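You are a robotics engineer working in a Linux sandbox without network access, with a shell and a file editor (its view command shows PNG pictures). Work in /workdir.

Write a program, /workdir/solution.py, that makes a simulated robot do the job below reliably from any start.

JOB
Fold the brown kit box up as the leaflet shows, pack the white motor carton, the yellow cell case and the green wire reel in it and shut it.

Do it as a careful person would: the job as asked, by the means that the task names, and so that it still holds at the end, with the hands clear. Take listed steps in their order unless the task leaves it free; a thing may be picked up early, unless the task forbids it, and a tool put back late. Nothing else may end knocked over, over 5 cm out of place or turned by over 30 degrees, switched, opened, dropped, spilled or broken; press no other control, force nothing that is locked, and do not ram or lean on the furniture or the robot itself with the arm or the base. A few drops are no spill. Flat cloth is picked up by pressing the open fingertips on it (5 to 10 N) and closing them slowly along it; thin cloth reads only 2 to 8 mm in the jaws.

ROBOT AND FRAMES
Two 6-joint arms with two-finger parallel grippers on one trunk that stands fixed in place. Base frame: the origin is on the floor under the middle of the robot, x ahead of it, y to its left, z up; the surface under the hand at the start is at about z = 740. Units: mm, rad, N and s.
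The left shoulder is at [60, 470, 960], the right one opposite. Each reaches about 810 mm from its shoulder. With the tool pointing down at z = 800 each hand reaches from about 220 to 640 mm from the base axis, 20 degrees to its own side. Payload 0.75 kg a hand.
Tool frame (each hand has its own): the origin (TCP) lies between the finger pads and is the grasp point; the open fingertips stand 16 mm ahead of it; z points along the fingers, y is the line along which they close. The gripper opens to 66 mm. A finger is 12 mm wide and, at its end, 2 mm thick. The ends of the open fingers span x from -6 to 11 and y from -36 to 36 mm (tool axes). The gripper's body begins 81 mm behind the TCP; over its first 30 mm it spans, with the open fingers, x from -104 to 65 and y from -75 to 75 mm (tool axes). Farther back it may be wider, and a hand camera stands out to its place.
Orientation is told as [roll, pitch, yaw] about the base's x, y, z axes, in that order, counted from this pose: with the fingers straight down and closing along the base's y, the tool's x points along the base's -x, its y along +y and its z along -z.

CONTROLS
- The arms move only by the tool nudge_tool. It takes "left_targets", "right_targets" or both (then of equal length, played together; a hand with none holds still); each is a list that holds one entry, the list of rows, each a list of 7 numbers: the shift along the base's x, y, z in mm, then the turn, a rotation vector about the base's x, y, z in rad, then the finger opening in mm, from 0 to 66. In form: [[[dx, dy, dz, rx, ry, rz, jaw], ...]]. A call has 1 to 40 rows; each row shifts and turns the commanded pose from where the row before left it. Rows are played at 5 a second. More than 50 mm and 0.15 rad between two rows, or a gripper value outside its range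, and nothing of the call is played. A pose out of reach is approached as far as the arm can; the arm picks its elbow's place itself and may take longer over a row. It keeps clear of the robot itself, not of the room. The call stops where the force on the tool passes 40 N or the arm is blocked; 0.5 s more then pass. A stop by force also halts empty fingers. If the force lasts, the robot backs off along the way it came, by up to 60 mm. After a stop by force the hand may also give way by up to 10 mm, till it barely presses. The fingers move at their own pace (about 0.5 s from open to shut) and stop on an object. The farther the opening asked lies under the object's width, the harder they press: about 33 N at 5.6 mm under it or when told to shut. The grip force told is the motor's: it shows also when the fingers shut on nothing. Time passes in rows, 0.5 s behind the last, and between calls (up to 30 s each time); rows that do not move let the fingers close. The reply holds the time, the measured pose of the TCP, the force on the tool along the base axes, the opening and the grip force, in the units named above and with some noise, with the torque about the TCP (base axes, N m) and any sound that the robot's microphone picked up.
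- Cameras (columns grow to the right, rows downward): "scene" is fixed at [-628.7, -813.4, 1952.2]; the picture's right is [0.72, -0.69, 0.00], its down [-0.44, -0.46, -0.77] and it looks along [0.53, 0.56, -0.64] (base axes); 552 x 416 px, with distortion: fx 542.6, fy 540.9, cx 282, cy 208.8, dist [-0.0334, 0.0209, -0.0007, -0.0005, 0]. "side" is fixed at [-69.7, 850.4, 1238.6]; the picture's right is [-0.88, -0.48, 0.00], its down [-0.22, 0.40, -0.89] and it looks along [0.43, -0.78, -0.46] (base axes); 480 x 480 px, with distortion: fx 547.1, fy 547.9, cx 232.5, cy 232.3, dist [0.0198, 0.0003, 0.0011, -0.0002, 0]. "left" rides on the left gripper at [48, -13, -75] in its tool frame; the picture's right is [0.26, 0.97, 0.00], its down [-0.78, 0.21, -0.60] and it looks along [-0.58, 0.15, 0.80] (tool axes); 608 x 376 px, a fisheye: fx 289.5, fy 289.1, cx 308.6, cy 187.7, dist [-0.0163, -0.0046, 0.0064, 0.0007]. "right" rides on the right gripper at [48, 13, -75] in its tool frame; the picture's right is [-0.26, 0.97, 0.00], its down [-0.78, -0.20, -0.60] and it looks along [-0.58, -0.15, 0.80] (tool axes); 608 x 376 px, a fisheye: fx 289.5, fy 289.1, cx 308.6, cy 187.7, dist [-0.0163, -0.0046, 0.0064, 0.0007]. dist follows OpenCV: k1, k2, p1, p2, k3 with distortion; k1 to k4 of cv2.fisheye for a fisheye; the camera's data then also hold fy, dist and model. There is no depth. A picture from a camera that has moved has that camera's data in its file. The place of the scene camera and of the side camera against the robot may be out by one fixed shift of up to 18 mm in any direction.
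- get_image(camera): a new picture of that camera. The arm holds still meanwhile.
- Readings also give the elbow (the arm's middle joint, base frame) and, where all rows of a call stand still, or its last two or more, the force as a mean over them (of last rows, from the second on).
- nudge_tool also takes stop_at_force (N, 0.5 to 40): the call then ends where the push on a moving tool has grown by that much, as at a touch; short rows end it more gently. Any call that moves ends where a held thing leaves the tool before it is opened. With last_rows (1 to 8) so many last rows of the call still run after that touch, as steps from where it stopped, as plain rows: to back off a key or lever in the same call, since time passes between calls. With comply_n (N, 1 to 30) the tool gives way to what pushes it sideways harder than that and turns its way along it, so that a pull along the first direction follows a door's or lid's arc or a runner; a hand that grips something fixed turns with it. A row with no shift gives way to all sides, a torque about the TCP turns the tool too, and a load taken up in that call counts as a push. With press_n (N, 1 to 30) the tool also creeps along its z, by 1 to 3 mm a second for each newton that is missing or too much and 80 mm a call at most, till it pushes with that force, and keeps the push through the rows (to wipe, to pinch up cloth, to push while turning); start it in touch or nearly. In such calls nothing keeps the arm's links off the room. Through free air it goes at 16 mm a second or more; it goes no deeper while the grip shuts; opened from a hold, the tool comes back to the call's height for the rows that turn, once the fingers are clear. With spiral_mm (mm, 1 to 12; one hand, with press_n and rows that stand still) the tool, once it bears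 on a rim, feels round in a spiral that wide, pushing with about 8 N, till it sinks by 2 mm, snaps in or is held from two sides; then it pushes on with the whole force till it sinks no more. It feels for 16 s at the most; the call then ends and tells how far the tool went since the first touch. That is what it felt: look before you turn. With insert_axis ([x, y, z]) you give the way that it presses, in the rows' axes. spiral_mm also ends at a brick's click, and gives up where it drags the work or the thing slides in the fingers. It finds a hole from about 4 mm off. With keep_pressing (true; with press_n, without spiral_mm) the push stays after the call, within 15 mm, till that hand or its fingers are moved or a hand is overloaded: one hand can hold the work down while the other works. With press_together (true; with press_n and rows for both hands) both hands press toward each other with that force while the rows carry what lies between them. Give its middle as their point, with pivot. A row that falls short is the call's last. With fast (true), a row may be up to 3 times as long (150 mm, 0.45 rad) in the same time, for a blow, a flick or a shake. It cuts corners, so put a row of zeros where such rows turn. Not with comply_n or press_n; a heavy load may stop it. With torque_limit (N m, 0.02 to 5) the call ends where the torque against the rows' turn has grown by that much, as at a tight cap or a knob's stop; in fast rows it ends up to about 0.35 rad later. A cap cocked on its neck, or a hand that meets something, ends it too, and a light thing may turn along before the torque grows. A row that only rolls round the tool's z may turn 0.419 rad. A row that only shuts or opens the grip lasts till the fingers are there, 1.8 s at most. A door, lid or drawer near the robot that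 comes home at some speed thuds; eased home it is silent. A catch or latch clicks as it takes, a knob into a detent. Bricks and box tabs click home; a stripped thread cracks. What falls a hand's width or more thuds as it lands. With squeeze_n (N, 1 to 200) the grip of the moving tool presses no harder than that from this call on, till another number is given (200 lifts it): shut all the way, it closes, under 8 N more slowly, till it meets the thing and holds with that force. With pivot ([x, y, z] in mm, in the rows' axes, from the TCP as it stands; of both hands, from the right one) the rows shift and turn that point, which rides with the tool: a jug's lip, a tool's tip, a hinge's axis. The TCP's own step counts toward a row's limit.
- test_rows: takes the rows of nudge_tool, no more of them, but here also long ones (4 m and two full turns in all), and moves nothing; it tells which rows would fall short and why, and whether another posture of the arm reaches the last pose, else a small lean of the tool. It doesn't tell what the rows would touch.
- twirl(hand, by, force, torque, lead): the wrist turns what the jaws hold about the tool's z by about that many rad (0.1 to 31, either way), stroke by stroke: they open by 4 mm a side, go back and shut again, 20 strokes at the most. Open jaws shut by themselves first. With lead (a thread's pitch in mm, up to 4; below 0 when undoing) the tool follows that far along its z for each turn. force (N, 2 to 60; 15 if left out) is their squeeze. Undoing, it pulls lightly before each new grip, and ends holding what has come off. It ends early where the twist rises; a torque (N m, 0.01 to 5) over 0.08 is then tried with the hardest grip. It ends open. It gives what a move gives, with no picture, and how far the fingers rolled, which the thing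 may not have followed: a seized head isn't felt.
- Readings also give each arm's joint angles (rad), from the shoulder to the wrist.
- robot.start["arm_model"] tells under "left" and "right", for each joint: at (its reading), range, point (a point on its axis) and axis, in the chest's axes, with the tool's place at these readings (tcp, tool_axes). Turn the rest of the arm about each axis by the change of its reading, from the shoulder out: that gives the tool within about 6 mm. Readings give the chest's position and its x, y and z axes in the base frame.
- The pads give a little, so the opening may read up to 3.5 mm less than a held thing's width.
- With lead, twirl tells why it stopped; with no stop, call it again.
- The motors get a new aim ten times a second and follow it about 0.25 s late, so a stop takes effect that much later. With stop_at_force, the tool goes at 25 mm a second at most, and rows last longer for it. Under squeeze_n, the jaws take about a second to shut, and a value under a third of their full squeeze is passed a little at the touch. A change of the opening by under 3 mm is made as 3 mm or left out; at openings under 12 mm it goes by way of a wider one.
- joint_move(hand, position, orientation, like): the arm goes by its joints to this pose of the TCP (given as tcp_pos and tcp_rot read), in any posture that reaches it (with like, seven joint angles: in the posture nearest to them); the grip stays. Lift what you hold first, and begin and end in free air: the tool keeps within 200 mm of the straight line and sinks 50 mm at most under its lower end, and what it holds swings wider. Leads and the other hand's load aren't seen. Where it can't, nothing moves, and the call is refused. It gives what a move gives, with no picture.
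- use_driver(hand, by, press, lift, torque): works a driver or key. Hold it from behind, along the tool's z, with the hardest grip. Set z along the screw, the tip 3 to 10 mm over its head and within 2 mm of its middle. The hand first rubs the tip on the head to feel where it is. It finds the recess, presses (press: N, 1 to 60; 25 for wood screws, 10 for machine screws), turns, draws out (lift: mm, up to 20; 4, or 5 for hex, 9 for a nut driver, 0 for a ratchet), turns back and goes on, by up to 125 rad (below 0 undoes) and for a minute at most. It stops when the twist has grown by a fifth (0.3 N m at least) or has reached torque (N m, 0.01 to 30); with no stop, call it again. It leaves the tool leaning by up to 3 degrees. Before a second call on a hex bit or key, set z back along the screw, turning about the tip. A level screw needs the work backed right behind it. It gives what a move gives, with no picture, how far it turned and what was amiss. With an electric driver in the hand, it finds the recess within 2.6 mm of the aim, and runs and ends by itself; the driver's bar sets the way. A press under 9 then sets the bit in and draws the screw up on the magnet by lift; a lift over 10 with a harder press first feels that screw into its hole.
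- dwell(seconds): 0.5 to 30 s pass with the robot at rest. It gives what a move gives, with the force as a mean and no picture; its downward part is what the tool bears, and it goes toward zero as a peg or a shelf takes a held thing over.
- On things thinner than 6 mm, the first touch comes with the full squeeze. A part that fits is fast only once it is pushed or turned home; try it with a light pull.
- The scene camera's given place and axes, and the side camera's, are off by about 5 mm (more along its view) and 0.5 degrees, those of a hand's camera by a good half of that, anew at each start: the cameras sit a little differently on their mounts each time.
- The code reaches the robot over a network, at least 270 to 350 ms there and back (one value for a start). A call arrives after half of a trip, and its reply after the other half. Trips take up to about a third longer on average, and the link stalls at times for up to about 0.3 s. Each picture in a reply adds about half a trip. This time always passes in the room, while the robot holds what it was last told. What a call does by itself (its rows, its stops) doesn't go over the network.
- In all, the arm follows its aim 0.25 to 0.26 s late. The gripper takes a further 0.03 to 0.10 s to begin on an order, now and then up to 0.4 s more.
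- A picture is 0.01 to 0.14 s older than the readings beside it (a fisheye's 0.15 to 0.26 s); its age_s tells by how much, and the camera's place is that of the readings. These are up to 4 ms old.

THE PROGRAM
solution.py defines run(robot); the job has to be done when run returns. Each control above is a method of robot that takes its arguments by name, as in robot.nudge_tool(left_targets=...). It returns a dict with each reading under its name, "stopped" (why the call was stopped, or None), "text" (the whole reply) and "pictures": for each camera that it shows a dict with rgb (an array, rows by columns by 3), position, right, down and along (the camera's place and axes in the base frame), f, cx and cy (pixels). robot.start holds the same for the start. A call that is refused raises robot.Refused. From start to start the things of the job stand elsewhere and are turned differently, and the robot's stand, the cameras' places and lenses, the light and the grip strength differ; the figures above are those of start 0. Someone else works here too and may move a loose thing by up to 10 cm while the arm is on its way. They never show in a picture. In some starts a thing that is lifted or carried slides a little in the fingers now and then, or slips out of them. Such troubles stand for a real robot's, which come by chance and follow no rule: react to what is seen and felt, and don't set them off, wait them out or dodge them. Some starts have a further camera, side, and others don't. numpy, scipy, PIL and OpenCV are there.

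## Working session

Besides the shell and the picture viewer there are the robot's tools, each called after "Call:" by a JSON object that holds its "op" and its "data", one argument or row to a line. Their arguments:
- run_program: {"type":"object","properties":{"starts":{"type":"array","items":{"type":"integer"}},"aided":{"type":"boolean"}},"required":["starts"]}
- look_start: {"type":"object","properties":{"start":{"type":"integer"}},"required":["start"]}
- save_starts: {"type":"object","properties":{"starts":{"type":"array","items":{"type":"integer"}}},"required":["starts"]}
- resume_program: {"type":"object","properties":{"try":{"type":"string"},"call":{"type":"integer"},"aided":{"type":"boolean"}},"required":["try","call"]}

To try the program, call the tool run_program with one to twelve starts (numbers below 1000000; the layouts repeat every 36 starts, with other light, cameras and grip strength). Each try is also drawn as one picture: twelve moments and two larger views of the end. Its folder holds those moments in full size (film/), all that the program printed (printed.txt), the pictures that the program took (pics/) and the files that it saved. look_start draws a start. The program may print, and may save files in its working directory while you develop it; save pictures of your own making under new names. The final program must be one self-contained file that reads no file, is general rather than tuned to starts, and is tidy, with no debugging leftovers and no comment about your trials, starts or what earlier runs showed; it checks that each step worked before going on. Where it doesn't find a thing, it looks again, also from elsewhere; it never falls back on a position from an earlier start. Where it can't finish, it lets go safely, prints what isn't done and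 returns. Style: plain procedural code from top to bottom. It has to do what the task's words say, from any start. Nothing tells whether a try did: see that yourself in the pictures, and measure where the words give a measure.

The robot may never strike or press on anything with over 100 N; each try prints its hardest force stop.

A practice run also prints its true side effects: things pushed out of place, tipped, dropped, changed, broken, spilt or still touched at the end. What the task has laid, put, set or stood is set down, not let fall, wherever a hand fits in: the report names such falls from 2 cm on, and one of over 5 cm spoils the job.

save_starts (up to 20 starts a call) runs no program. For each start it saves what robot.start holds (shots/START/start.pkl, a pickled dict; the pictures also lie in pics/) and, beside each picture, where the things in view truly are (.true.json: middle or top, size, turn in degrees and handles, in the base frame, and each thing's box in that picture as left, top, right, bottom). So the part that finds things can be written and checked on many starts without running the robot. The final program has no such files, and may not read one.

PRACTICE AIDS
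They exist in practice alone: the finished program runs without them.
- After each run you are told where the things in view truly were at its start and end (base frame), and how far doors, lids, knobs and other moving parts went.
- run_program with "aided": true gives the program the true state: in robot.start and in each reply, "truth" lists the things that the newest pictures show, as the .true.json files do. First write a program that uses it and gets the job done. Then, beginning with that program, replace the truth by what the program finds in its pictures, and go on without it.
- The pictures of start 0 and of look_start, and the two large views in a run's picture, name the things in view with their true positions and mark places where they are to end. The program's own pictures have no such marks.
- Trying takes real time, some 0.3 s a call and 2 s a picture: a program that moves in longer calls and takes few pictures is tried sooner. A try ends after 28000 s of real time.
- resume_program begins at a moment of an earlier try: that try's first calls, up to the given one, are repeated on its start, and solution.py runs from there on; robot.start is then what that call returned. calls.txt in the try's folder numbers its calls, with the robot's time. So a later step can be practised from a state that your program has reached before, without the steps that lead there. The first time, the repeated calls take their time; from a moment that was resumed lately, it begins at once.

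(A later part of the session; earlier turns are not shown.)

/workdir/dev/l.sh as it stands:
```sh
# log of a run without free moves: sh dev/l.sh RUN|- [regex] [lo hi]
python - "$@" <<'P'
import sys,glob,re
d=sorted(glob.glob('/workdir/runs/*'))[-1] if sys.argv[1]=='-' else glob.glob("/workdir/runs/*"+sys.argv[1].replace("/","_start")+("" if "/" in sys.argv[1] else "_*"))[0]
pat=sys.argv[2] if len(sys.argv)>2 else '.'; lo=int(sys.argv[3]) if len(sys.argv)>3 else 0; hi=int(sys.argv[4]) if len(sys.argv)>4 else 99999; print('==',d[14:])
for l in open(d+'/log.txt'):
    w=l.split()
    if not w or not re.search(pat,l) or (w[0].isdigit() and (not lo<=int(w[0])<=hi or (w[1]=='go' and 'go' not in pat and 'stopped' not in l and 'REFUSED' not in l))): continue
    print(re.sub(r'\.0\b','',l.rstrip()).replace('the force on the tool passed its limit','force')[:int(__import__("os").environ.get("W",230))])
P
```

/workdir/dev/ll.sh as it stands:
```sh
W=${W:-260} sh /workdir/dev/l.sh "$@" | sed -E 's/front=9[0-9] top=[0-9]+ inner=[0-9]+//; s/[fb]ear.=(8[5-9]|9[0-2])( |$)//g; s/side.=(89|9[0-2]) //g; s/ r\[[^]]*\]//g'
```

Call:
{"op": "run_program", "data": {
  "starts": [0,7,1,2,3,27,30,35],
  "aided": true
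}}

```text
start 0: the program ran to its end; ended at 1015 s after 359 calls; force stops 1, the hardest at 41 N; side effects: none; picture: runs/094_start0/film.png
truly, at the start (base frame, mm): brown kit box middle [279.0, 133.0, 741.0], turned 180.0 degrees; white motor carton middle [361.0, 479.0, 755.0], turned -155.0 degrees; brown kit box inside top [279.0, 131.0, 743.0], turned 180.0 degrees; yellow cell case middle [301.0, -301.0, 751.0], turned -146.0 degrees; green wire reel middle [394.0, 368.0, 754.0], turned -99.0 degrees; brown kit box back wall middle [279.0, 16.0, 741.0], turned to -0.0 degrees (shut 90.0, open 0.0); brown kit box right back ear middle [168.0, 17.0, 741.0], turned to 0.0 degrees (shut 90.0, open 0.0); brown kit box left back ear middle [389.0, 17.0, 741.0], turned to 0.0 degrees (shut 90.0, open 0.0); brown kit box right side middle [168.0, 133.0, 741.0], turned to 0.0 degrees (shut 90.0, open 0.0); brown kit box left side middle [390.0, 133.0, 741.0], turned to 0.0 degrees (shut 90.0, open 0.0); brown kit box lid middle [278.0, -95.0, 741.0], turned to 0.0 degrees (shut 90.0, open 0.0); brown kit box right lid wing middle [177.0, -98.0, 741.0], turned to 0.0 degrees (shut 90.0, open 0.0); brown kit box left lid wing middle [379.0, -98.0, 741.0], turned to 0.0 degrees (shut 90.0, open 0.0); brown kit box front wall middle [279.0, 249.0, 741.0], turned to -0.0 degrees (shut 90.0, open 0.0); brown kit box wall top middle [279.0, 277.0, 741.0], turned to -0.0 degrees (shut 90.0, open 0.0); brown kit box right front ear middle [168.0, 250.0, 741.0], turned to -0.0 degrees (shut 90.0, open 0.0)
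truly, at the end (base frame, mm): brown kit box middle [403.0, 49.0, 741.0], turned 180.0 degrees; white motor carton middle [361.0, 479.0, 755.0], turned -155.0 degrees; brown kit box inside top [403.0, 47.0, 743.0], turned 180.0 degrees; yellow cell case middle [304.0, -393.0, 751.0], turned -151.0 degrees; green wire reel middle [432.0, 394.0, 754.0], turned -84.0 degrees; brown kit box wall top middle [404.0, 170.0, 784.0], turned to 39.2 degrees (shut 90.0, open 0.0); brown kit box inner wall middle [403.0, 147.0, 792.0], turned to 77.7 degrees (shut 90.0, open 0.0); brown kit box lid flap middle [401.0, -285.0, 742.0], turned to 0.2 degrees (shut 90.0, open 0.0); brown kit box front wall middle [404.0, 156.0, 761.0], turned to 52.3 degrees (shut 90.0, open 0.0); brown kit box lid middle [401.0, -178.0, 741.0], turned to 0.0 degrees (shut 90.0, open 0.0); brown kit box right front ear middle [347.0, 138.0, 765.0], turned to 88.5 degrees (shut 90.0, open 0.0); brown kit box left front ear middle [460.0, 138.0, 765.0], turned to 88.5 degrees (shut 90.0, open 0.0); brown kit box left lid wing middle [503.0, -182.0, 742.0], turned to 0.1 degrees (shut 90.0, open 0.0); brown kit box right lid wing middle [300.0, -181.0, 742.0], turned to 0.6 degrees (shut 90.0, open 0.0); brown kit box back wall middle [402.0, -67.0, 741.0], turned to -0.0 degrees (shut 90.0, open 0.0); brown kit box left back ear middle [461.0, -41.0, 765.0], turned to 87.2 degrees (shut 90.0, open 0.0)
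truly, parts that move: brown kit box back wall turns from 90 (shut) to 0 (open) degrees: -0 at the start, -2 to 1.6 on the way, -0 at the end; brown kit box right back ear turns from 90 (shut) to 0 (open) degrees: 0 at the start, -74.6 to 153.7 on the way, 86.7 at the end; brown kit box left back ear turns from 90 (shut) to 0 (open) degrees: 0 at the start, -76.6 to 154.9 on the way, 87.2 at the end; brown kit box right side turns from 90 (shut) to 0 (open) degrees: 0 at the start, 0 to 159.8 on the way, 91.7 at the end; brown kit box left side turns from 90 (shut) to 0 (open) degrees: 0 at the start, 0 to 160.4 on the way, 91.7 at the end; brown kit box lid turns from 90 (shut) to 0 (open) degrees: 0 at the start, -0.2 to 0.8 on the way, 0 at the end; brown kit box right lid wing turns from 90 (shut) to 0 (open) degrees: 0 at the start, 0 to 0.7 on the way, 0.6 at the end; brown kit box left lid wing turns from 90 (shut) to 0 (open) degrees: 0 at the start, 0 to 0.3 on the way, 0.1 at the end
rolling the front wall: the inner wall did not close
rolling the front wall: the inner wall did not close
rolling the front wall: the inner wall did not close
rolling the front wall: the inner wall did not close
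rolling the front wall: stopped in row 3 (right hand): the force on the tool passed its limit at 41 N (the readings are from after the stop); the commanded pose is now the measured one
Not done: rolling the front wall did not work.

start 7: the program ran to its end; ended at 1030 s after 350 calls; force stops 0; side effects: none; picture: runs/094_start7/film.png
truly, at the start (base frame, mm): brown kit box middle [472.0, 63.0, 741.0], turned 149.0 degrees; white motor carton middle [691.0, 274.0, 755.0], turned -141.0 degrees; brown kit box inside top [471.0, 62.0, 743.0], turned 149.0 degrees; yellow cell case middle [391.0, -355.0, 751.0], turned 157.0 degrees; green wire reel middle [371.0, 304.0, 754.0], turned -40.0 degrees; brown kit box right front ear middle [438.0, 221.0, 741.0], turned to -0.0 degrees (shut 90.0, open 0.0); brown kit box right side middle [377.0, 120.0, 741.0], turned to 0.0 degrees (shut 90.0, open 0.0); brown kit box front wall middle [532.0, 163.0, 741.0], turned to -0.0 degrees (shut 90.0, open 0.0); brown kit box wall top middle [547.0, 187.0, 741.0], turned to -0.0 degrees (shut 90.0, open 0.0); brown kit box lid middle [355.0, -132.0, 741.0], turned to 0.0 degrees (shut 90.0, open 0.0); brown kit box inner wall middle [561.0, 210.0, 741.0], turned to 0.0 degrees (shut 90.0, open 0.0); brown kit box back wall middle [412.0, -37.0, 741.0], turned to -0.0 degrees (shut 90.0, open 0.0); brown kit box right lid wing middle [267.0, -82.0, 741.0], turned to 0.0 degrees (shut 90.0, open 0.0); brown kit box right back ear middle [317.0, 21.0, 741.0], turned to 0.0 degrees (shut 90.0, open 0.0); brown kit box left lid wing middle [440.0, -187.0, 741.0], turned to 0.0 degrees (shut 90.0, open 0.0); brown kit box left back ear middle [508.0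, -93.0, 741.0], turned to 0.0 degrees (shut 90.0, open 0.0)
truly, at the end (base frame, mm): brown kit box middle [452.0, 12.0, 741.0], turned 91.0 degrees; white motor carton middle [691.0, 274.0, 755.0], turned -141.0 degrees; brown kit box inside top [451.0, 12.0, 743.0], turned 91.0 degrees; yellow cell case middle [391.0, -388.0, 751.0], turned 179.0 degrees; green wire reel middle [407.0, 11.0, 757.0], turned -24.0 degrees; brown kit box lid flap middle [234.0, 10.0, 919.0], turned to 96.9 degrees (shut 90.0, open 0.0); brown kit box right lid wing middle [281.0, 98.0, 854.0], turned to 73.4 degrees (shut 90.0, open 0.0); brown kit box lid middle [269.0, 10.0, 840.0], turned to 15.6 degrees (shut 90.0, open 0.0); brown kit box left lid wing middle [283.0, -78.0, 854.0], turned to 72.1 degrees (shut 90.0, open 0.0); brown kit box wall top middle [541.0, 13.0, 791.0], turned to 84.3 degrees (shut 90.0, open 0.0); brown kit box right back ear middle [362.0, 70.0, 766.0], turned to 87.6 degrees (shut 90.0, open 0.0); brown kit box left back ear middle [364.0, -47.0, 765.0], turned to 88.5 degrees (shut 90.0, open 0.0); brown kit box right side middle [451.0, 98.0, 766.0], turned to 90.5 degrees (shut 90.0, open 0.0); brown kit box left side middle [453.0, -74.0, 766.0], turned to 91.4 degrees (shut 90.0, open 0.0); brown kit box back wall middle [341.0, 11.0, 756.0], turned to 37.0 degrees (shut 90.0, open 0.0); brown kit box inner wall middle [537.0, 13.0, 767.0], turned to 94.8 degrees (shut 90.0, open 0.0)
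truly, parts that move: brown kit box right front ear turns from 90 (shut) to 0 (open) degrees: -0 at the start, -74.4 to 154.9 on the way, 89.6 at the end; brown kit box right side turns from 90 (shut) to 0 (open) degrees: 0 at the start, 0 to 159.7 on the way, 90.5 at the end; brown kit box front wall turns from 90 (shut) to 0 (open) degrees: -0 at the start, -7.2 to 90.7 on the way, 89.4 at the end; brown kit box wall top turns from 90 (shut) to 0 (open) degrees: -0 at the start, -0.1 to 94.8 on the way, 84.3 at the end; brown kit box lid turns from 90 (shut) to 0 (open) degrees: 0 at the start, -1.1 to 41.1 on the way, 15.6 at the end; brown kit box inner wall turns from 90 (shut) to 0 (open) degrees: 0 at the start, 0 to 139.7 on the way, 94.8 at the end; brown kit box back wall turns from 90 (shut) to 0 (open) degrees: -0 at the start, -1.7 to 38.3 on the way, 37 at the end; brown kit box right lid wing turns from 90 (shut) to 0 (open) degrees: 0 at the start, 0 to 132.2 on the way, 73.4 at the end
packing the motor carton: the motor carton is out of reach
packing the motor carton: the motor carton is out of reach
packing the motor carton: the motor carton is out of reach
packing the motor carton: the motor carton is out of reach
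packing the motor carton: the motor carton is out of reach
packing the motor carton: the motor carton is out of reach
packing the motor carton: the motor carton is out of reach
Not done: not in the box: motor carton, cell case.

start 1: the program ran to its end; ended at 1093 s after 383 calls; force stops 0; side effects: none; picture: runs/094_start1/film.png
truly, at the start (base frame, mm): brown kit box middle [446.0, 82.0, 741.0], turned 168.0 degrees; white motor carton middle [637.0, 466.0, 755.0], turned 142.0 degrees; brown kit box inside top [446.0, 80.0, 743.0], turned 168.0 degrees; yellow cell case middle [535.0, -374.0, 751.0], turned -113.0 degrees; green wire reel middle [513.0, 460.0, 754.0], turned 64.0 degrees; brown kit box inner wall middle [482.0, 249.0, 741.0], turned to 0.0 degrees (shut 90.0, open 0.0); brown kit box wall top middle [477.0, 223.0, 741.0], turned to -0.0 degrees (shut 90.0, open 0.0); brown kit box right front ear middle [362.0, 220.0, 741.0], turned to -0.0 degrees (shut 90.0, open 0.0); brown kit box front wall middle [471.0, 195.0, 741.0], turned to -0.0 degrees (shut 90.0, open 0.0); brown kit box right back ear middle [313.0, -8.0, 741.0], turned to 0.0 degrees (shut 90.0, open 0.0); brown kit box back wall middle [421.0, -32.0, 741.0], turned to -0.0 degrees (shut 90.0, open 0.0); brown kit box right lid wing middle [298.0, -122.0, 741.0], turned to 0.0 degrees (shut 90.0, open 0.0); brown kit box lid middle [398.0, -140.0, 741.0], turned to 0.0 degrees (shut 90.0, open 0.0); brown kit box left front ear middle [579.0, 173.0, 741.0], turned to -0.0 degrees (shut 90.0, open 0.0); brown kit box right side middle [337.0, 105.0, 741.0], turned to 0.0 degrees (shut 90.0, open 0.0); brown kit box left back ear middle [530.0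, -55.0, 741.0], turned to 0.0 degrees (shut 90.0, open 0.0)
truly, at the end (base frame, mm): brown kit box middle [454.0, 19.0, 741.0], turned 92.0 degrees; white motor carton middle [476.0, 50.0, 758.0], turned -178.0 degrees; brown kit box inside top [452.0, 19.0, 743.0], turned 92.0 degrees; yellow cell case middle [477.0, -14.0, 754.0], turned -178.0 degrees; green wire reel middle [408.0, 17.0, 757.0], turned 60.0 degrees; brown kit box right lid wing middle [449.0, 101.0, 771.0], turned to 88.0 degrees (shut 90.0, open 0.0); brown kit box right side middle [451.0, 105.0, 766.0], turned to 90.4 degrees (shut 90.0, open 0.0); brown kit box left lid wing middle [455.0, -64.0, 771.0], turned to 88.1 degrees (shut 90.0, open 0.0); brown kit box left side middle [456.0, -67.0, 766.0], turned to 91.3 degrees (shut 90.0, open 0.0); brown kit box right back ear middle [363.0, 75.0, 766.0], turned to 90.0 degrees (shut 90.0, open 0.0); brown kit box left back ear middle [367.0, -43.0, 765.0], turned to 90.0 degrees (shut 90.0, open 0.0); brown kit box right front ear middle [540.0, 79.0, 766.0], turned to 89.6 degrees (shut 90.0, open 0.0); brown kit box lid middle [449.0, 19.0, 790.0], turned to 89.9 degrees (shut 90.0, open 0.0); brown kit box left front ear middle [544.0, -35.0, 765.0], turned to 89.6 degrees (shut 90.0, open 0.0); brown kit box back wall middle [362.0, 16.0, 766.0], turned to 90.5 degrees (shut 90.0, open 0.0); brown kit box wall top middle [542.0, 22.0, 791.0], turned to 84.5 degrees (shut 90.0, open 0.0)
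truly, parts that move: brown kit box inner wall turns from 90 (shut) to 0 (open) degrees: 0 at the start, 0 to 138.7 on the way, 94.6 at the end; brown kit box wall top turns from 90 (shut) to 0 (open) degrees: -0 at the start, -0 to 94.7 on the way, 84.5 at the end; brown kit box right front ear turns from 90 (shut) to 0 (open) degrees: -0 at the start, -74.3 to 154.9 on the way, 89.6 at the end; brown kit box front wall turns from 90 (shut) to 0 (open) degrees: -0 at the start, -7.1 to 90.7 on the way, 89.4 at the end; brown kit box right back ear turns from 90 (shut) to 0 (open) degrees: 0 at the start, -74.3 to 154.3 on the way, 90 at the end; brown kit box back wall turns from 90 (shut) to 0 (open) degrees: -0 at the start, -1.5 to 90.5 on the way, 90.5 at the end; brown kit box right lid wing turns from 90 (shut) to 0 (open) degrees: 0 at the start, 0 to 130.1 on the way, 88 at the end; brown kit box lid turns from 90 (shut) to 0 (open) degrees: 0 at the start, -1.1 to 89.9 on the way, 89.9 at the end
packing the wire reel: the wire reel is not in the fingers
packing the motor carton: the motor carton is not in the fingers
The box is folded, packed and shut.

start 2: the program ran to its end; ended at 1176 s after 406 calls; force stops 1, the hardest at 40 N; side effects: none; picture: runs/094_start2/film.png
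truly, at the start (base frame, mm): brown kit box middle [444.0, 108.0, 741.0], turned 154.0 degrees; white motor carton middle [338.0, 338.0, 755.0], turned -93.0 degrees; brown kit box inside top [443.0, 106.0, 743.0], turned 154.0 degrees; yellow cell case middle [401.0, -481.0, 751.0], turned -117.0 degrees; green wire reel middle [618.0, 366.0, 754.0], turned 153.0 degrees; brown kit box right side middle [344.0, 156.0, 741.0], turned to 0.0 degrees (shut 90.0, open 0.0); brown kit box right front ear middle [396.0, 262.0, 741.0], turned to -0.0 degrees (shut 90.0, open 0.0); brown kit box front wall middle [495.0, 212.0, 741.0], turned to -0.0 degrees (shut 90.0, open 0.0); brown kit box wall top middle [507.0, 237.0, 741.0], turned to -0.0 degrees (shut 90.0, open 0.0); brown kit box inner wall middle [519.0, 262.0, 741.0], turned to 0.0 degrees (shut 90.0, open 0.0); brown kit box right back ear middle [293.0, 52.0, 741.0], turned to 0.0 degrees (shut 90.0, open 0.0); brown kit box right lid wing middle [252.0, -55.0, 741.0], turned to 0.0 degrees (shut 90.0, open 0.0); brown kit box lid middle [344.0, -97.0, 741.0], turned to 0.0 degrees (shut 90.0, open 0.0); brown kit box back wall middle [393.0, 3.0, 741.0], turned to -0.0 degrees (shut 90.0, open 0.0); brown kit box lid flap middle [297.0, -192.0, 741.0], turned to 0.0 degrees (shut 90.0, open 0.0); brown kit box left side middle [544.0, 59.0, 741.0], turned to 0.0 degrees (shut 90.0, open 0.0)
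truly, at the end (base frame, mm): brown kit box middle [463.0, 12.0, 741.0], turned 92.0 degrees; white motor carton middle [488.0, 45.0, 758.0], turned -178.0 degrees; brown kit box inside top [461.0, 12.0, 743.0], turned 92.0 degrees; yellow cell case middle [487.0, -21.0, 754.0], turned -178.0 degrees; green wire reel middle [419.0, 11.0, 757.0], turned 169.0 degrees; brown kit box left lid wing middle [464.0, -70.0, 771.0], turned to 88.1 degrees (shut 90.0, open 0.0); brown kit box left side middle [466.0, -74.0, 766.0], turned to 91.3 degrees (shut 90.0, open 0.0); brown kit box right lid wing middle [458.0, 95.0, 771.0], turned to 88.0 degrees (shut 90.0, open 0.0); brown kit box right side middle [460.0, 98.0, 766.0], turned to 90.8 degrees (shut 90.0, open 0.0); brown kit box left back ear middle [377.0, -49.0, 765.0], turned to 90.0 degrees (shut 90.0, open 0.0); brown kit box right back ear middle [372.0, 68.0, 766.0], turned to 90.0 degrees (shut 90.0, open 0.0); brown kit box lid middle [458.0, 12.0, 790.0], turned to 89.6 degrees (shut 90.0, open 0.0); brown kit box left front ear middle [553.0, -41.0, 765.0], turned to 89.6 degrees (shut 90.0, open 0.0); brown kit box right front ear middle [549.0, 72.0, 766.0], turned to 89.6 degrees (shut 90.0, open 0.0); brown kit box back wall middle [371.0, 9.0, 766.0], turned to 90.5 degrees (shut 90.0, open 0.0); brown kit box wall top middle [551.0, 15.0, 791.0], turned to 82.6 degrees (shut 90.0, open 0.0)
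truly, parts that move: brown kit box right side turns from 90 (shut) to 0 (open) degrees: 0 at the start, 0 to 158.4 on the way, 90.8 at the end; brown kit box right front ear turns from 90 (shut) to 0 (open) degrees: -0 at the start, -70 to 154.4 on the way, 89.6 at the end; brown kit box front wall turns from 90 (shut) to 0 (open) degrees: -0 at the start, -9.5 to 90.7 on the way, 89.5 at the end; brown kit box wall top turns from 90 (shut) to 0 (open) degrees: -0 at the start, -0 to 93.5 on the way, 82.6 at the end; brown kit box inner wall turns from 90 (shut) to 0 (open) degrees: 0 at the start, 0 to 140.2 on the way, 96.5 at the end; brown kit box right back ear turns from 90 (shut) to 0 (open) degrees: 0 at the start, -70 to 154.1 on the way, 90 at the end; brown kit box right lid wing turns from 90 (shut) to 0 (open) degrees: 0 at the start, -0.1 to 132.1 on the way, 88 at the end; brown kit box lid turns from 90 (shut) to 0 (open) degrees: 0 at the start, -1.1 to 89.6 on the way, 89.6 at the end
folding the side+ panel: stopped in row 14 (left hand): the force on the tool passed its limit at 40 N (the readings are from after the stop); the commanded pose is now the measured one
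folding the side+ panel: the side+ panel slipped from the fingers
The box is folded, packed and shut.

start 3: the program ran to its end; ended at 1112 s after 373 calls; force stops 0; side effects: none; picture: runs/094_start3/film.png
truly, at the start (base frame, mm): brown kit box middle [480.0, 70.0, 741.0], turned 148.0 degrees; white motor carton middle [461.0, 416.0, 755.0], turned -14.0 degrees; brown kit box inside top [479.0, 69.0, 743.0], turned 148.0 degrees; yellow cell case middle [417.0, -436.0, 751.0], turned -123.0 degrees; green wire reel middle [447.0, 294.0, 754.0], turned 146.0 degrees; brown kit box right lid wing middle [272.0, -72.0, 741.0], turned to 0.0 degrees (shut 90.0, open 0.0); brown kit box right back ear middle [324.0, 31.0, 741.0], turned to 0.0 degrees (shut 90.0, open 0.0); brown kit box lid middle [359.0, -123.0, 741.0], turned to -0.0 degrees (shut 90.0, open 0.0); brown kit box back wall middle [418.0, -29.0, 741.0], turned to -0.0 degrees (shut 90.0, open 0.0); brown kit box right front ear middle [448.0, 228.0, 741.0], turned to -0.0 degrees (shut 90.0, open 0.0); brown kit box right side middle [386.0, 129.0, 741.0], turned to 0.0 degrees (shut 90.0, open 0.0); brown kit box lid flap middle [303.0, -213.0, 741.0], turned to 0.0 degrees (shut 90.0, open 0.0); brown kit box left lid wing middle [443.0, -179.0, 741.0], turned to 0.0 degrees (shut 90.0, open 0.0); brown kit box left back ear middle [513.0, -87.0, 741.0], turned to 0.0 degrees (shut 90.0, open 0.0); brown kit box front wall middle [542.0, 169.0, 741.0], turned to -0.0 degrees (shut 90.0, open 0.0); brown kit box wall top middle [556.0, 192.0, 741.0], turned to -0.0 degrees (shut 90.0, open 0.0)
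truly, at the end (base frame, mm): brown kit box middle [470.0, 13.0, 741.0], turned 92.0 degrees; white motor carton middle [497.0, 46.0, 758.0], turned 2.0 degrees; brown kit box inside top [468.0, 13.0, 743.0], turned 92.0 degrees; yellow cell case middle [501.0, -18.0, 754.0], turned -179.0 degrees; green wire reel middle [426.0, 11.0, 757.0], turned 176.0 degrees; brown kit box right lid wing middle [467.0, 96.0, 780.0], turned to 88.6 degrees (shut 90.0, open 0.0); brown kit box left lid wing middle [472.0, -69.0, 780.0], turned to 88.6 degrees (shut 90.0, open 0.0); brown kit box right side middle [467.0, 99.0, 766.0], turned to 91.2 degrees (shut 90.0, open 0.0); brown kit box left side middle [472.0, -73.0, 766.0], turned to 91.3 degrees (shut 90.0, open 0.0); brown kit box left back ear middle [383.0, -48.0, 765.0], turned to 90.1 degrees (shut 90.0, open 0.0); brown kit box right back ear middle [380.0, 69.0, 765.0], turned to 90.0 degrees (shut 90.0, open 0.0); brown kit box lid middle [465.0, 13.0, 799.0], turned to 84.0 degrees (shut 90.0, open 0.0); brown kit box right front ear middle [556.0, 73.0, 765.0], turned to 89.6 degrees (shut 90.0, open 0.0); brown kit box left front ear middle [560.0, -41.0, 765.0], turned to 89.6 degrees (shut 90.0, open 0.0); brown kit box back wall middle [378.0, 10.0, 766.0], turned to 90.5 degrees (shut 90.0, open 0.0); brown kit box lid flap middle [551.0, 16.0, 787.0], turned to 96.1 degrees (shut 90.0, open 0.0)
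truly, parts that move: brown kit box right lid wing turns from 90 (shut) to 0 (open) degrees: 0 at the start, -0.1 to 135.3 on the way, 88.6 at the end; brown kit box right back ear turns from 90 (shut) to 0 (open) degrees: 0 at the start, -75.4 to 154.3 on the way, 90 at the end; brown kit box lid turns from 90 (shut) to 0 (open) degrees: -0 at the start, -1.1 to 84 on the way, 84 at the end; brown kit box back wall turns from 90 (shut) to 0 (open) degrees: -0 at the start, -1.2 to 90.5 on the way, 90.5 at the end; brown kit box right front ear turns from 90 (shut) to 0 (open) degrees: -0 at the start, -75.4 to 154.6 on the way, 89.6 at the end; brown kit box right side turns from 90 (shut) to 0 (open) degrees: 0 at the start, 0 to 160 on the way, 91.2 at the end; brown kit box lid flap turns from 90 (shut) to 0 (open) degrees: 0 at the start, 0 to 165.6 on the way, 96.1 at the end; brown kit box left lid wing turns from 90 (shut) to 0 (open) degrees: 0 at the start, 0 to 130 on the way, 88.6 at the end
moving the wire reel aside: the wire reel is not in the fingers
The box is folded, packed and shut.

start 27: the program ran to its end; ended at 1034 s after 345 calls; force stops 0; side effects: none; picture: runs/094_start27/film.png
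truly, at the start (base frame, mm): brown kit box middle [463.0, 95.0, 741.0], turned 161.0 degrees; white motor carton middle [363.0, 372.0, 755.0], turned -31.0 degrees; brown kit box inside top [462.0, 94.0, 743.0], turned 161.0 degrees; yellow cell case middle [537.0, -413.0, 751.0], turned -107.0 degrees; green wire reel middle [522.0, 422.0, 754.0], turned -39.0 degrees; brown kit box right front ear middle [395.0, 242.0, 741.0], turned to -0.0 degrees (shut 90.0, open 0.0); brown kit box right lid wing middle [293.0, -91.0, 741.0], turned to 0.0 degrees (shut 90.0, open 0.0); brown kit box right back ear middle [321.0, 21.0, 741.0], turned to 0.0 degrees (shut 90.0, open 0.0); brown kit box lid middle [390.0, -120.0, 741.0], turned to 0.0 degrees (shut 90.0, open 0.0); brown kit box inner wall middle [517.0, 258.0, 741.0], turned to 0.0 degrees (shut 90.0, open 0.0); brown kit box wall top middle [508.0, 232.0, 741.0], turned to -0.0 degrees (shut 90.0, open 0.0); brown kit box right side middle [357.0, 131.0, 741.0], turned to 0.0 degrees (shut 90.0, open 0.0); brown kit box front wall middle [500.0, 205.0, 741.0], turned to -0.0 degrees (shut 90.0, open 0.0); brown kit box back wall middle [426.0, -15.0, 741.0], turned to -0.0 degrees (shut 90.0, open 0.0); brown kit box lid flap middle [356.0, -221.0, 741.0], turned to 0.0 degrees (shut 90.0, open 0.0); brown kit box left lid wing middle [485.0, -156.0, 741.0], turned to 0.0 degrees (shut 90.0, open 0.0)
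truly, at the end (base frame, mm): brown kit box middle [457.0, 12.0, 741.0], turned 91.0 degrees; white motor carton middle [480.0, 45.0, 758.0], turned 1.0 degrees; brown kit box inside top [455.0, 12.0, 743.0], turned 91.0 degrees; yellow cell case middle [484.0, -22.0, 754.0], turned 180.0 degrees; green wire reel middle [411.0, 12.0, 757.0], turned -38.0 degrees; brown kit box right lid wing middle [454.0, 95.0, 771.0], turned to 88.0 degrees (shut 90.0, open 0.0); brown kit box right side middle [455.0, 98.0, 766.0], turned to 90.4 degrees (shut 90.0, open 0.0); brown kit box left lid wing middle [458.0, -71.0, 771.0], turned to 88.1 degrees (shut 90.0, open 0.0); brown kit box left side middle [459.0, -74.0, 766.0], turned to 91.3 degrees (shut 90.0, open 0.0); brown kit box right back ear middle [368.0, 69.0, 766.0], turned to 90.0 degrees (shut 90.0, open 0.0); brown kit box left back ear middle [370.0, -48.0, 765.0], turned to 90.0 degrees (shut 90.0, open 0.0); brown kit box right front ear middle [544.0, 71.0, 766.0], turned to 89.6 degrees (shut 90.0, open 0.0); brown kit box lid middle [453.0, 12.0, 790.0], turned to 89.6 degrees (shut 90.0, open 0.0); brown kit box left front ear middle [547.0, -43.0, 765.0], turned to 89.6 degrees (shut 90.0, open 0.0); brown kit box back wall middle [366.0, 10.0, 766.0], turned to 90.5 degrees (shut 90.0, open 0.0); brown kit box wall top middle [546.0, 14.0, 791.0], turned to 84.1 degrees (shut 90.0, open 0.0)
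truly, parts that move: brown kit box right front ear turns from 90 (shut) to 0 (open) degrees: -0 at the start, -74.7 to 154.7 on the way, 89.6 at the end; brown kit box right lid wing turns from 90 (shut) to 0 (open) degrees: 0 at the start, 0 to 135.3 on the way, 88 at the end; brown kit box right back ear turns from 90 (shut) to 0 (open) degrees: 0 at the start, -74.7 to 154.2 on the way, 90 at the end; brown kit box lid turns from 90 (shut) to 0 (open) degrees: 0 at the start, -1 to 89.6 on the way, 89.6 at the end; brown kit box inner wall turns from 90 (shut) to 0 (open) degrees: 0 at the start, 0 to 136.4 on the way, 95 at the end; brown kit box wall top turns from 90 (shut) to 0 (open) degrees: -0 at the start, -0 to 93.1 on the way, 84.1 at the end; brown kit box right side turns from 90 (shut) to 0 (open) degrees: 0 at the start, 0 to 159.8 on the way, 90.4 at the end; brown kit box front wall turns from 90 (shut) to 0 (open) degrees: -0 at the start, -8 to 90.7 on the way, 89.4 at the end
The box is folded, packed and shut.

start 30: the program ran to its end; ended at 1110 s after 386 calls; force stops 0; side effects: none; picture: runs/094_start30/film.png
truly, at the start (base frame, mm): brown kit box middle [390.0, 44.0, 741.0], turned 36.0 degrees; white motor carton middle [285.0, 465.0, 755.0], turned 108.0 degrees; brown kit box inside top [389.0, 46.0, 743.0], turned 36.0 degrees; yellow cell case middle [504.0, -372.0, 751.0], turned -100.0 degrees; green wire reel middle [511.0, 374.0, 754.0], turned 61.0 degrees; brown kit box left side middle [300.0, -21.0, 741.0], turned to 0.0 degrees (shut 90.0, open 0.0); brown kit box left front ear middle [368.0, -116.0, 741.0], turned to -0.0 degrees (shut 90.0, open 0.0); brown kit box front wall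 middle [458.0, -50.0, 741.0], turned to -0.0 degrees (shut 90.0, open 0.0); brown kit box right lid wing middle [337.0, 291.0, 741.0], turned to 0.0 degrees (shut 90.0, open 0.0); brown kit box wall top middle [474.0, -72.0, 741.0], turned to -0.0 degrees (shut 90.0, open 0.0); brown kit box right back ear middle [412.0, 203.0, 741.0], turned to 0.0 degrees (shut 90.0, open 0.0); brown kit box inner wall middle [490.0, -95.0, 741.0], turned to -0.0 degrees (shut 90.0, open 0.0); brown kit box left back ear middle [232.0, 73.0, 741.0], turned to 0.0 degrees (shut 90.0, open 0.0); brown kit box back wall middle [322.0, 139.0, 741.0], turned to -0.0 degrees (shut 90.0, open 0.0); brown kit box right side middle [480.0, 110.0, 741.0], turned to -0.0 degrees (shut 90.0, open 0.0); brown kit box right front ear middle [548.0, 14.0, 741.0], turned to -0.0 degrees (shut 90.0, open 0.0)
truly, at the end (base frame, mm): brown kit box middle [452.0, -10.0, 741.0], turned 89.0 degrees; white motor carton middle [474.0, 21.0, 758.0], turned -1.0 degrees; brown kit box inside top [450.0, -10.0, 743.0], turned 89.0 degrees; yellow cell case middle [476.0, -42.0, 754.0], turned -1.0 degrees; green wire reel middle [403.0, -8.0, 757.0], turned -90.0 degrees; brown kit box left lid wing middle [449.0, -92.0, 771.0], turned to 88.0 degrees (shut 90.0, open 0.0); brown kit box right lid wing middle [452.0, 73.0, 771.0], turned to 88.2 degrees (shut 90.0, open 0.0); brown kit box left side middle [451.0, -96.0, 766.0], turned to 90.5 degrees (shut 90.0, open 0.0); brown kit box right side middle [453.0, 76.0, 766.0], turned to 91.4 degrees (shut 90.0, open 0.0); brown kit box right back ear middle [365.0, 50.0, 765.0], turned to 90.0 degrees (shut 90.0, open 0.0); brown kit box left back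 ear middle [363.0, -67.0, 766.0], turned to 90.0 degrees (shut 90.0, open 0.0); brown kit box left front ear middle [539.0, -68.0, 766.0], turned to 89.6 degrees (shut 90.0, open 0.0); brown kit box lid middle [447.0, -10.0, 790.0], turned to 89.6 degrees (shut 90.0, open 0.0); brown kit box right front ear middle [541.0, 46.0, 765.0], turned to 89.6 degrees (shut 90.0, open 0.0); brown kit box back wall middle [361.0, -8.0, 766.0], turned to 90.5 degrees (shut 90.0, open 0.0); brown kit box wall top middle [540.0, -11.0, 791.0], turned to 84.9 degrees (shut 90.0, open 0.0)
truly, parts that move: brown kit box left side turns from 90 (shut) to 0 (open) degrees: 0 at the start, 0 to 159.7 on the way, 90.5 at the end; brown kit box left front ear turns from 90 (shut) to 0 (open) degrees: -0 at the start, -74.3 to 154.5 on the way, 89.6 at the end; brown kit box front wall turns from 90 (shut) to 0 (open) degrees: -0 at the start, -4.5 to 90.7 on the way, 89.4 at the end; brown kit box right lid wing turns from 90 (shut) to 0 (open) degrees: 0 at the start, 0 to 130.1 on the way, 88.2 at the end; brown kit box wall top turns from 90 (shut) to 0 (open) degrees: -0 at the start, -0.1 to 94.8 on the way, 84.9 at the end; brown kit box right back ear turns from 90 (shut) to 0 (open) degrees: 0 at the start, -75.1 to 156.9 on the way, 90 at the end; brown kit box inner wall turns from 90 (shut) to 0 (open) degrees: -0 at the start, -0 to 138.3 on the way, 94.2 at the end; brown kit box left back ear turns from 90 (shut) to 0 (open) degrees: 0 at the start, -74.3 to 154.6 on the way, 90 at the end
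folding the side+ panel: the side+ panel slipped from the fingers
The box is folded, packed and shut.

start 35: the program ran to its end; ended at 1236 s after 437 calls; force stops 1, the hardest at 40 N; side effects: none; picture: runs/094_start35/film.png
truly, at the start (base frame, mm): brown kit box middle [448.0, -92.0, 741.0], turned 25.0 degrees; white motor carton middle [588.0, 508.0, 755.0], turned -163.0 degrees; brown kit box inside top [448.0, -90.0, 743.0], turned 25.0 degrees; yellow cell case middle [533.0, -349.0, 751.0], turned 58.0 degrees; green wire reel middle [360.0, 354.0, 754.0], turned 59.0 degrees; brown kit box left side middle [348.0, -139.0, 741.0], turned to 0.0 degrees (shut 90.0, open 0.0); brown kit box left back ear middle [299.0, -34.0, 741.0], turned to 0.0 degrees (shut 90.0, open 0.0); brown kit box back wall middle [399.0, 13.0, 741.0], turned to -0.0 degrees (shut 90.0, open 0.0); brown kit box left front ear middle [398.0, -245.0, 741.0], turned to -0.0 degrees (shut 90.0, open 0.0); brown kit box lid middle [352.0, 114.0, 741.0], turned to 0.0 degrees (shut 90.0, open 0.0); brown kit box left lid wing middle [259.0, 74.0, 741.0], turned to 0.0 degrees (shut 90.0, open 0.0); brown kit box lid flap middle [307.0, 210.0, 741.0], turned to 0.0 degrees (shut 90.0, open 0.0); brown kit box front wall middle [498.0, -197.0, 741.0], turned to -0.0 degrees (shut 90.0, open 0.0); brown kit box right lid wing middle [442.0, 160.0, 741.0], turned to 0.0 degrees (shut 90.0, open 0.0); brown kit box right side middle [549.0, -45.0, 741.0], turned to 0.0 degrees (shut 90.0, open 0.0); brown kit box wall top middle [510.0, -222.0, 741.0], turned to -0.0 degrees (shut 90.0, open 0.0)
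truly, at the end (base frame, mm): brown kit box middle [461.0, -16.0, 741.0], turned 89.0 degrees; white motor carton middle [486.0, 13.0, 758.0], turned 179.0 degrees; brown kit box inside top [459.0, -16.0, 743.0], turned 89.0 degrees; yellow cell case middle [486.0, -49.0, 754.0], turned 178.0 degrees; green wire reel middle [412.0, -15.0, 757.0], turned -122.0 degrees; brown kit box left lid wing middle [458.0, -98.0, 772.0], turned to 88.0 degrees (shut 90.0, open 0.0); brown kit box right lid wing middle [462.0, 67.0, 772.0], turned to 88.2 degrees (shut 90.0, open 0.0); brown kit box left side middle [459.0, -102.0, 766.0], turned to 90.4 degrees (shut 90.0, open 0.0); brown kit box right side middle [463.0, 70.0, 766.0], turned to 91.3 degrees (shut 90.0, open 0.0); brown kit box right back ear middle [374.0, 45.0, 765.0], turned to 90.0 degrees (shut 90.0, open 0.0); brown kit box left back ear middle [372.0, -73.0, 766.0], turned to 90.0 degrees (shut 90.0, open 0.0); brown kit box left front ear middle [548.0, -75.0, 766.0], turned to 89.6 degrees (shut 90.0, open 0.0); brown kit box lid middle [457.0, -16.0, 791.0], turned to 89.4 degrees (shut 90.0, open 0.0); brown kit box right front ear middle [551.0, 39.0, 765.0], turned to 89.6 degrees (shut 90.0, open 0.0); brown kit box back wall middle [370.0, -14.0, 766.0], turned to 90.5 degrees (shut 90.0, open 0.0); brown kit box wall top middle [550.0, -18.0, 791.0], turned to 81.2 degrees (shut 90.0, open 0.0)
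truly, parts that move: brown kit box left side turns from 90 (shut) to 0 (open) degrees: 0 at the start, 0 to 159.7 on the way, 90.4 at the end; brown kit box left back ear turns from 90 (shut) to 0 (open) degrees: 0 at the start, -74.3 to 154.3 on the way, 90 at the end; brown kit box back wall turns from 90 (shut) to 0 (open) degrees: -0 at the start, -1.6 to 90.5 on the way, 90.5 at the end; brown kit box left front ear turns from 90 (shut) to 0 (open) degrees: -0 at the start, -74.4 to 154.5 on the way, 89.6 at the end; brown kit box lid turns from 90 (shut) to 0 (open) degrees: 0 at the start, -1.1 to 89.4 on the way, 89.4 at the end; brown kit box left lid wing turns from 90 (shut) to 0 (open) degrees: 0 at the start, 0 to 130.3 on the way, 88 at the end; brown kit box lid flap turns from 90 (shut) to 0 (open) degrees: 0 at the start, 0 to 165.9 on the way, 95.9 at the end; brown kit box front wall turns from 90 (shut) to 0 (open) degrees: -0 at the start, -5.9 to 90.7 on the way, 89.5 at the end
folding the side+ panel: stopped in row 18 (right hand): the force on the tool passed its limit at 40 N (the readings are from after the stop); the commanded pose is now the measured one
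folding the side+ panel: the side+ panel slipped from the fingers
The box is folded, packed and shut.
```

```bash
cd /workdir; sh dev/ll.sh 094/0 "roll_front|start_flap|LOOK|pin" 190 300 | cut -c1-220; echo; sh dev/ll.sh 094/27 "roll_front|LOOK" 160 215 | cut -c1-220
```

```text
== 094_start0
190 roll_front:1007 l [-43.8 -91.9 15.3] d[1.2 -3.8 -3.7] F[-3 3 -5] g9 | r [65 -89.1 52.6] d[0.1 2.5 -1.6] F[1 4 16] g0
191 roll_front:1011 l [-44 -92.7 13.3] d[1 -4.6 -3.7] F[-1 -1 11] g9 | r [64.2 -88.4 52] d[-0.7 3.3 -1.2] F[1 8 24] g0
192 roll_front:1011 l [-44.1 -92.2 13.3] d[0.9 -4.1 -3.7] F[-0 0 -0] g8.7 | r [64.9 -85.3 41] d[-0 6.3 -12.2] F[-3 -9 4] g0
193 roll_front:1013 l [-53 -85.1 32.7] d[-8 3 15.7] F[1 -0 -4] g14.9
194 roll_front:1016 r [52.7 -110.8 123.6] d[-12.2 -19.2 54.4] F[-0 1 -6] g0
195 roll_front:1007 l [-52.7 -86.9 33.7] d[-7.7 1.2 14.7] F[-2 0 0] g9 | r [58.3 -89.7 77.9] d[-6.6 -4.6 23.6] F[-0 -2 2] g0
196 roll_front:1011 l [-49 -89.8 22.6] d[-4 -1.7 5.6] F[-2 2 2] g8.7 | r [61.1 -80.6 57] d[-3.8 4.6 3.8] F[-1 -3 2] g0
197 roll_front:1011 l [-48.7 -90 22.1] d[-3.7 -1.9 5.1] F[-2 2 6] g8.7 | r [62.5 -77 46.6] d[-2.4 8.1 -6.6] F[-0 -3 1] g0
198 roll_front:1013 l [-52.4 -85.3 32.9] d[-7.4 2.8 15.9] F[2 -0 -4] g13.6
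199 roll_front:1016 r [50.8 -103.2 123] d[-14 -18.1 53.8] F[-1 -3 -4] g0
200 roll_front:1020 l [-52 -84.5 99.7] d[-7 3.6 14.7] F[1 -1 -4] g50.5
201 roll_front:1022 r [51.6 -103.5 184.2] d[-13.2 -18.4 54.9] F[-0 2 -5] g0
207 LOOK ('front',) [399.3 62 175.4] err [7.4 7.6 0.4] front=52/52 top=-17/36 inner=11/78 side+=93/90 fear+=90/88 bear+=87/87 side-=92/92 fear-=89/88 bear-=87/88?
214 LOOK () [400.1 51.6 175.5] err [6.9 8.3 0.5] front=52/52 top=-17/36 inner=11/78 side+=93/90 fear+=90/88 bear+=87/87? side-=92/92 fear-=89/88 bear-=87/88?
216 pin:872 r [2.7 29.5 8.5] d[2.7 4.5 5.5] F[-2 -2 2] g0
218 roll_front:999 l [-44.4 -72.2 41.6] d[0.6 4.1 7.2] F[11 -5 16] g41.9
219 roll_front:999 l [-47 -70.7 45.3] d[-2 11.8 24.1] F[17 -9 24] g43.1
220 roll_front:1001 l [-51 -75.3 49.1] d[-6 12.8 29.1] F[1 3 18] g27.9
221 roll_front:1002 r [-7.3 13.2 114.7] d[-7.3 -11.8 36.7] F[1 1 -5] g0
229 LOOK ('front',) [398.1 31.1 173.5] err [7.4 7.1 0.3] front=51/52 top=45/22 inner=54/78 side+=93/92 fear+=90/88 bear+=87/87 side-=92/92? fear-=89/89 bear-=87/87
236 LOOK () [401.9 48.4 173.9] err [6.9 7 0.2] front=51/51 top=45/22 inner=54/78 side+=93/92 fear+=90/88 bear+=87/87? side-=92/92 fear-=89/89 bear-=87/87?
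243 LOOK () [400.2 51 173.9] err [7.5 6.8 0.4] front=51/51 top=45/22 inner=54/78 side+=93/92 fear+=90/88 bear+=87/87? side-=92/92 fear-=89/89 bear-=87/87?
250 LOOK () [400.1 51.7 173.9] err [7.1 6.5 0.4] front=51/51 top=45/22 inner=54/78 side+=93/92 fear+=90/88 bear+=87/87? side-=92/92? fear-=89/89 bear-=87/87
257 LOOK () [398.9 53.8 174.1] err [7.1 6.8 0.5] front=51/51 top=45/22 inner=54/78 side+=93/92 fear+=90/88 bear+=87/87? side-=92/92? fear-=89/89 bear-=87/87
264 LOOK () [397.9 51.5 174.3] err [6.8 6.7 0.5] front=51/51 top=45/22 inner=54/78 side+=93/92 fear+=90/88 bear+=87/87? side-=92/92? fear-=89/89 bear-=87/87
271 LOOK () [403 54.3 176.3] err [7.1 6.6 0.4] front=51/51 top=45/22 inner=54/77 side+=93/92 fear+=90/88 bear+=87/87? side-=92/92? fear-=89/89 bear-=87/87?
273 pin:872 r [0.1 26.8 3] d[0.1 1.8 0] F[5 6 22] g0
275 roll_front:999 l [-45 -86.2 31] d[-0 -9.9 -3.4] F[12 -13 11] g44.3
276 roll_front:999 l [-45.6 -85.7 24.9] d[-0.6 -3.2 3.7] F[14 -12 13] g45.3
277 roll_front:1001 l [-45.7 -85.1 24.5] d[-0.7 3 4.5] F[-7 7 3] g45.3
278 roll_front:1002 r [0.5 24.1 79.2] d[0.5 -0.9 1.2] F[2 1 -4] g0
286 LOOK ('front',) [404.7 49.4 175.3] err [7.9 6.6 0.2] front=51/52 top=29/10 inner=61/78 side+=93/92 fear+=90/89 bear+=87/87 side-=92/92? fear-=89/89 bear-=87/87
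293 LOOK () [404.6 51.4 176.9] err [7.4 7.2 0.4] front=51/52 top=29/10 inner=61/78 side+=93/92? fear+=90/89 bear+=87/87? side-=92/92? fear-=89/89 bear-=87/87
295 pin:872 r [0.6 25.5 2.4] d[0.6 0.5 -0.6] F[-4 -5 19] g0
297 roll_front:999 l [-44.9 -84.4 30.9] d[0.1 -8.1 -3.5] F[8 -11 10] g44
298 roll_front:999 l [-46.1 -84.7 24.4] d[-1.1 -2.2 3.2] F[13 -12 12] g45.3
299 roll_front:1001 l [-45.7 -85.1 23.5] d[-0.7 3 3.5] F[-1 2 -0] g45.3
300 roll_front:1002 r [0.5 24.5 77.3] d[0.5 -0.5 -0.7] F[2 1 -5] g0

== 094_start27
168 roll_front:999 l [-43.8 -77.1 31.3] d[1.2 -0.8 -3.1] F[5 -4 5] g38.2
169 roll_front:999 l [-43.5 -79.4 23.3] d[1.5 3.1 2] F[6 -5 4] g22.3
170 roll_front:1001 l [-42.5 -83.4 22.5] d[2.5 4.7 2.5] F[-4 8 -1] g12.6
171 roll_front:1002 r [2.7 26.3 81.6] d[1 -0.6 3.6] F[0 -0 -4] g0
173 roll_front:1007 l [-44.6 -88.3 21.3] d[0.4 -0.2 2.3] F[6 -4 10] g8.6 | r [66.7 -86.4 52.8] d[1.9 1.8 -1.4] F[-3 -6 17] g0
174 roll_front:1011 l [-43.3 -88 14.7] d[1.7 0.1 -2.3] F[-0 -0 10] g9.1 | r [67.5 -86.1 51.6] d[2.6 2.1 -1.6] F[1 9 23] g0
175 roll_front:1011 l [-43.5 -87.8 14.7] d[1.5 0.3 -2.3] F[0 0 10] g9 | r [66.3 -86.1 52.3] d[1.4 2.1 -0.9] F[1 7 27] g0
176 roll_front:1011 l [-43.5 -87.8 14.7] d[1.5 0.3 -2.3] F[-0 1 9] g9 | r [66.6 -85.6 51.2] d[1.7 2.5 -2] F[3 10 28] g0
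177 roll_front:1011 l [-43.2 -89.4 12.1] d[1.8 -1.3 -4.9] F[-1 2 7] g9.1 | r [66.6 -85.2 49.7] d[1.8 3 -3.5] F[3 8 33] g0  ['heard: click, click']
178 roll_front:1013 l [-45.1 -88.7 18.2] d[-0.1 -0.6 1.2] F[-2 3 -5] g15.1
179 roll_front:1015 r [66.7 -85.6 49.3] d[1.8 2.6 -2.9] F[3 12 30] g0
180 roll_front:1016 r [64.8 -91.1 71.2] d[-0.1 -3 2] F[1 0 -4] g0
181 roll_front:1020 l [-45.1 -88.4 87.9] d[-0.1 -0.3 2.9] F[-1 1 -5] g50.3
182 roll_front:1022 r [65.8 -87.7 137.8] d[0.9 0.4 8.6] F[1 1 -4] g0
188 LOOK ('front',) [423.7 68.8 180.5] err [-3.4 -1.7 0.1] front=92/89 top=83/92 inner=98/87 side+=91/91 fear+=90/90 bear+=89/87 side-=92/92 fear-=89/90 bear-=89/88?
195 LOOK () [407.2 165.7 180.1] err [-3.3 -2.3 -0] front=92/89 top=83/90 inner=98/89 side+=91/91 fear+=90/90 bear+=89/87 side-=92/92 fear-=89/90 bear-=89/88
214 LOOK ('wing+',) [404.9 167.7 180.8] err [-3.6 -1.9 -0.1] front=92/89 top=83/90 inner=98/89 side+=91/91 fear+=90/90 bear+=89/87 wing+=76/76 side-=92/92 fear-=89/90 bear-=89/88
```

```bash
cd /workdir; for s in 3 27; do sh dev/l.sh 094/$s "both|tuck|LOOK|ITEM" 318 400 | tail -22 | cut -c1-250; done
```

```text
== 094_start3
320 LOOK () [460.7 18.1 91.2] err [-7.7 -3.7 0] front=90/90? top=89/82 inner=92/97? back=38/38? lid=16/16 flap=93/96 side+=92/91 fear+=89/90 bear+=88/88 wing+=75/76 side-=92/91 fear-=89/90 bear-=88/89 wing-=70/73
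322 ITEM wire reel [408.2 13.2 0] 2.01 true [417 17 176 757 0]
322 ITEM motor carton [415 15.4 78] 0.92 true [461 416 -14 755 0]
322 ITEM cell case [528.6 135.9 84] 0.57 true [417 -436 -123 751 0]
324 ITEM motor carton [455.6 412.7 166] 1.82 true [461 416 -14 755 0]
333 LOOK () [460.7 18.1 91.2] err [-8 -4.1 0.1] front=90/90? top=89/82 inner=92/97? back=38/37? lid=16/16 flap=93/96 side+=92/91 fear+=89/90 bear+=88/88 wing+=75/76 side-=92/91 fear-=89/90 bear-=88/89 wing-=70/73
335 ITEM wire reel [408.5 13.3 25] 2.02 true [417 17 176 757 0]
335 ITEM motor carton [479.7 47 2] 1.96 true [488 51 2 758 0]
335 ITEM cell case [478.6 47.7 0] 0.58 true [417 -436 -123 751 0]
337 ITEM cell case [409.1 -439.4 57] 1.91 true [417 -436 -123 751 0]
346 LOOK () [460.7 18.1 91.2] err [-7.9 -3.3 0.2] front=90/90? top=89/82 inner=92/97? back=38/37? lid=16/16 flap=93/96 side+=92/91 fear+=89/90 bear+=88/88 wing+=75/76 side-=92/91 fear-=89/90 bear-=88/89 wing-=70/73
348 ITEM wire reel [408.7 13.2 11] 2.01 true [417 17 176 757 0]
348 ITEM motor carton [479.8 47.3 1] 2.02 true [488 51 2 758 0]
348 ITEM cell case [483.9 -17.7 1] 1.97 true [492 -14 -179 754 0]
361 LOOK ('back',) [463.8 17.8 91.9] err [-6.1 -3.3 -0.1] front=90/90? top=89/82? inner=92/97? back=90/90 lid=70/68 flap=93/96 side+=92/91 fear+=89/90 bear+=88/90 wing+=92/89 side-=92/91 fear-=89/90 bear-=88/90 wing-=91/90
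363 tuck_flap:1254 l [37.9 -52.1 64.4] d[-4.1 1.9 9] r[2 0.8 1.7] F[3 5 15] g66
364 tuck_flap:1259 l [40.7 -54 127.1] d[-1.3 -0 1.7] r[-0.2 -0.1 0.1] F[-2 -3 -4] g65.9
370 LOOK ('back',) [469.7 13.2 91.8] err [-4.4 -3.9 -0.2] front=90/90? top=89/82? inner=92/97? back=87/90 lid=89/84 flap=93/96 side+=92/91 fear+=89/90 bear+=88/90 wing+=65/89 side-=92/91 fear-=89/90 bear-=88/90 wing-=68/89
372 ITEM wire reel [546.4 109.2 12] 0.51 true [426 11 176 757 0]
372 ITEM motor carton [545.2 124.2 88] 0.56 true [497 46 2 758 0]
372 ITEM cell case [548 121.2 84] 0.57 true [501 -18 -179 754 0]
== 094_start27
318 LOOK () [455 12.7 90.7] err [-5.2 -1.8 -0] front=92/89? top=83/84 inner=98/95? back=40/37? lid=15/15 flap=98/98 side+=91/90 fear+=90/90 bear+=89/87 wing+=76/76 side-=92/91 fear-=89/90 bear-=89/88 wing-=75/75
320 ITEM wire reel [404.4 11.8 8] 1.97 true [409 13 -38 757 0]
320 ITEM motor carton [474.8 43.4 0] 2.01 true [478 46 1 758 0]
320 ITEM cell case [477.3 -23.1 0] 1.97 true [481 -21 179 754 0]
333 LOOK ('back',) [456.9 12 91.3] err [-3.2 -1.2 0.1] front=92/89? top=83/84? inner=98/95? back=90/90 lid=67/66 flap=98/98 side+=91/90 fear+=90/90 bear+=89/90 wing+=90/88 side-=92/91 fear-=89/90 bear-=89/90 wing-=90/90
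335 tuck_flap:1254 l [40.6 -55.9 54.8] d[-1.4 -1.9 -0.6] r[-0.5 -0.2 -0.4] F[-1 0 7] g65.9
336 tuck_flap:1259 l [40.8 -55.7 127.8] d[-1.2 -1.7 2.4] r[0.3 0.2 0.1] F[0 0 -3] g66
342 LOOK ('back',) [457 11.9 91.3] err [-4.4 -2 0.1] front=92/89? top=83/84 inner=98/95? back=91/90 lid=89/90 flap=98/98? side+=91/90 fear+=90/90 bear+=89/90 wing+=74/88 side-=92/91 fear-=89/90 bear-=89/90 wing-=78/88
344 ITEM wire reel [531.7 105.7 -7] 0.52 true [411 12 -38 757 0]
344 ITEM motor carton [531 119.9 82] 0.56 true [480 45 1 758 0]
344 ITEM cell case [533.8 117.3 84] 0.56 true [484 -22 180 754 0]
```

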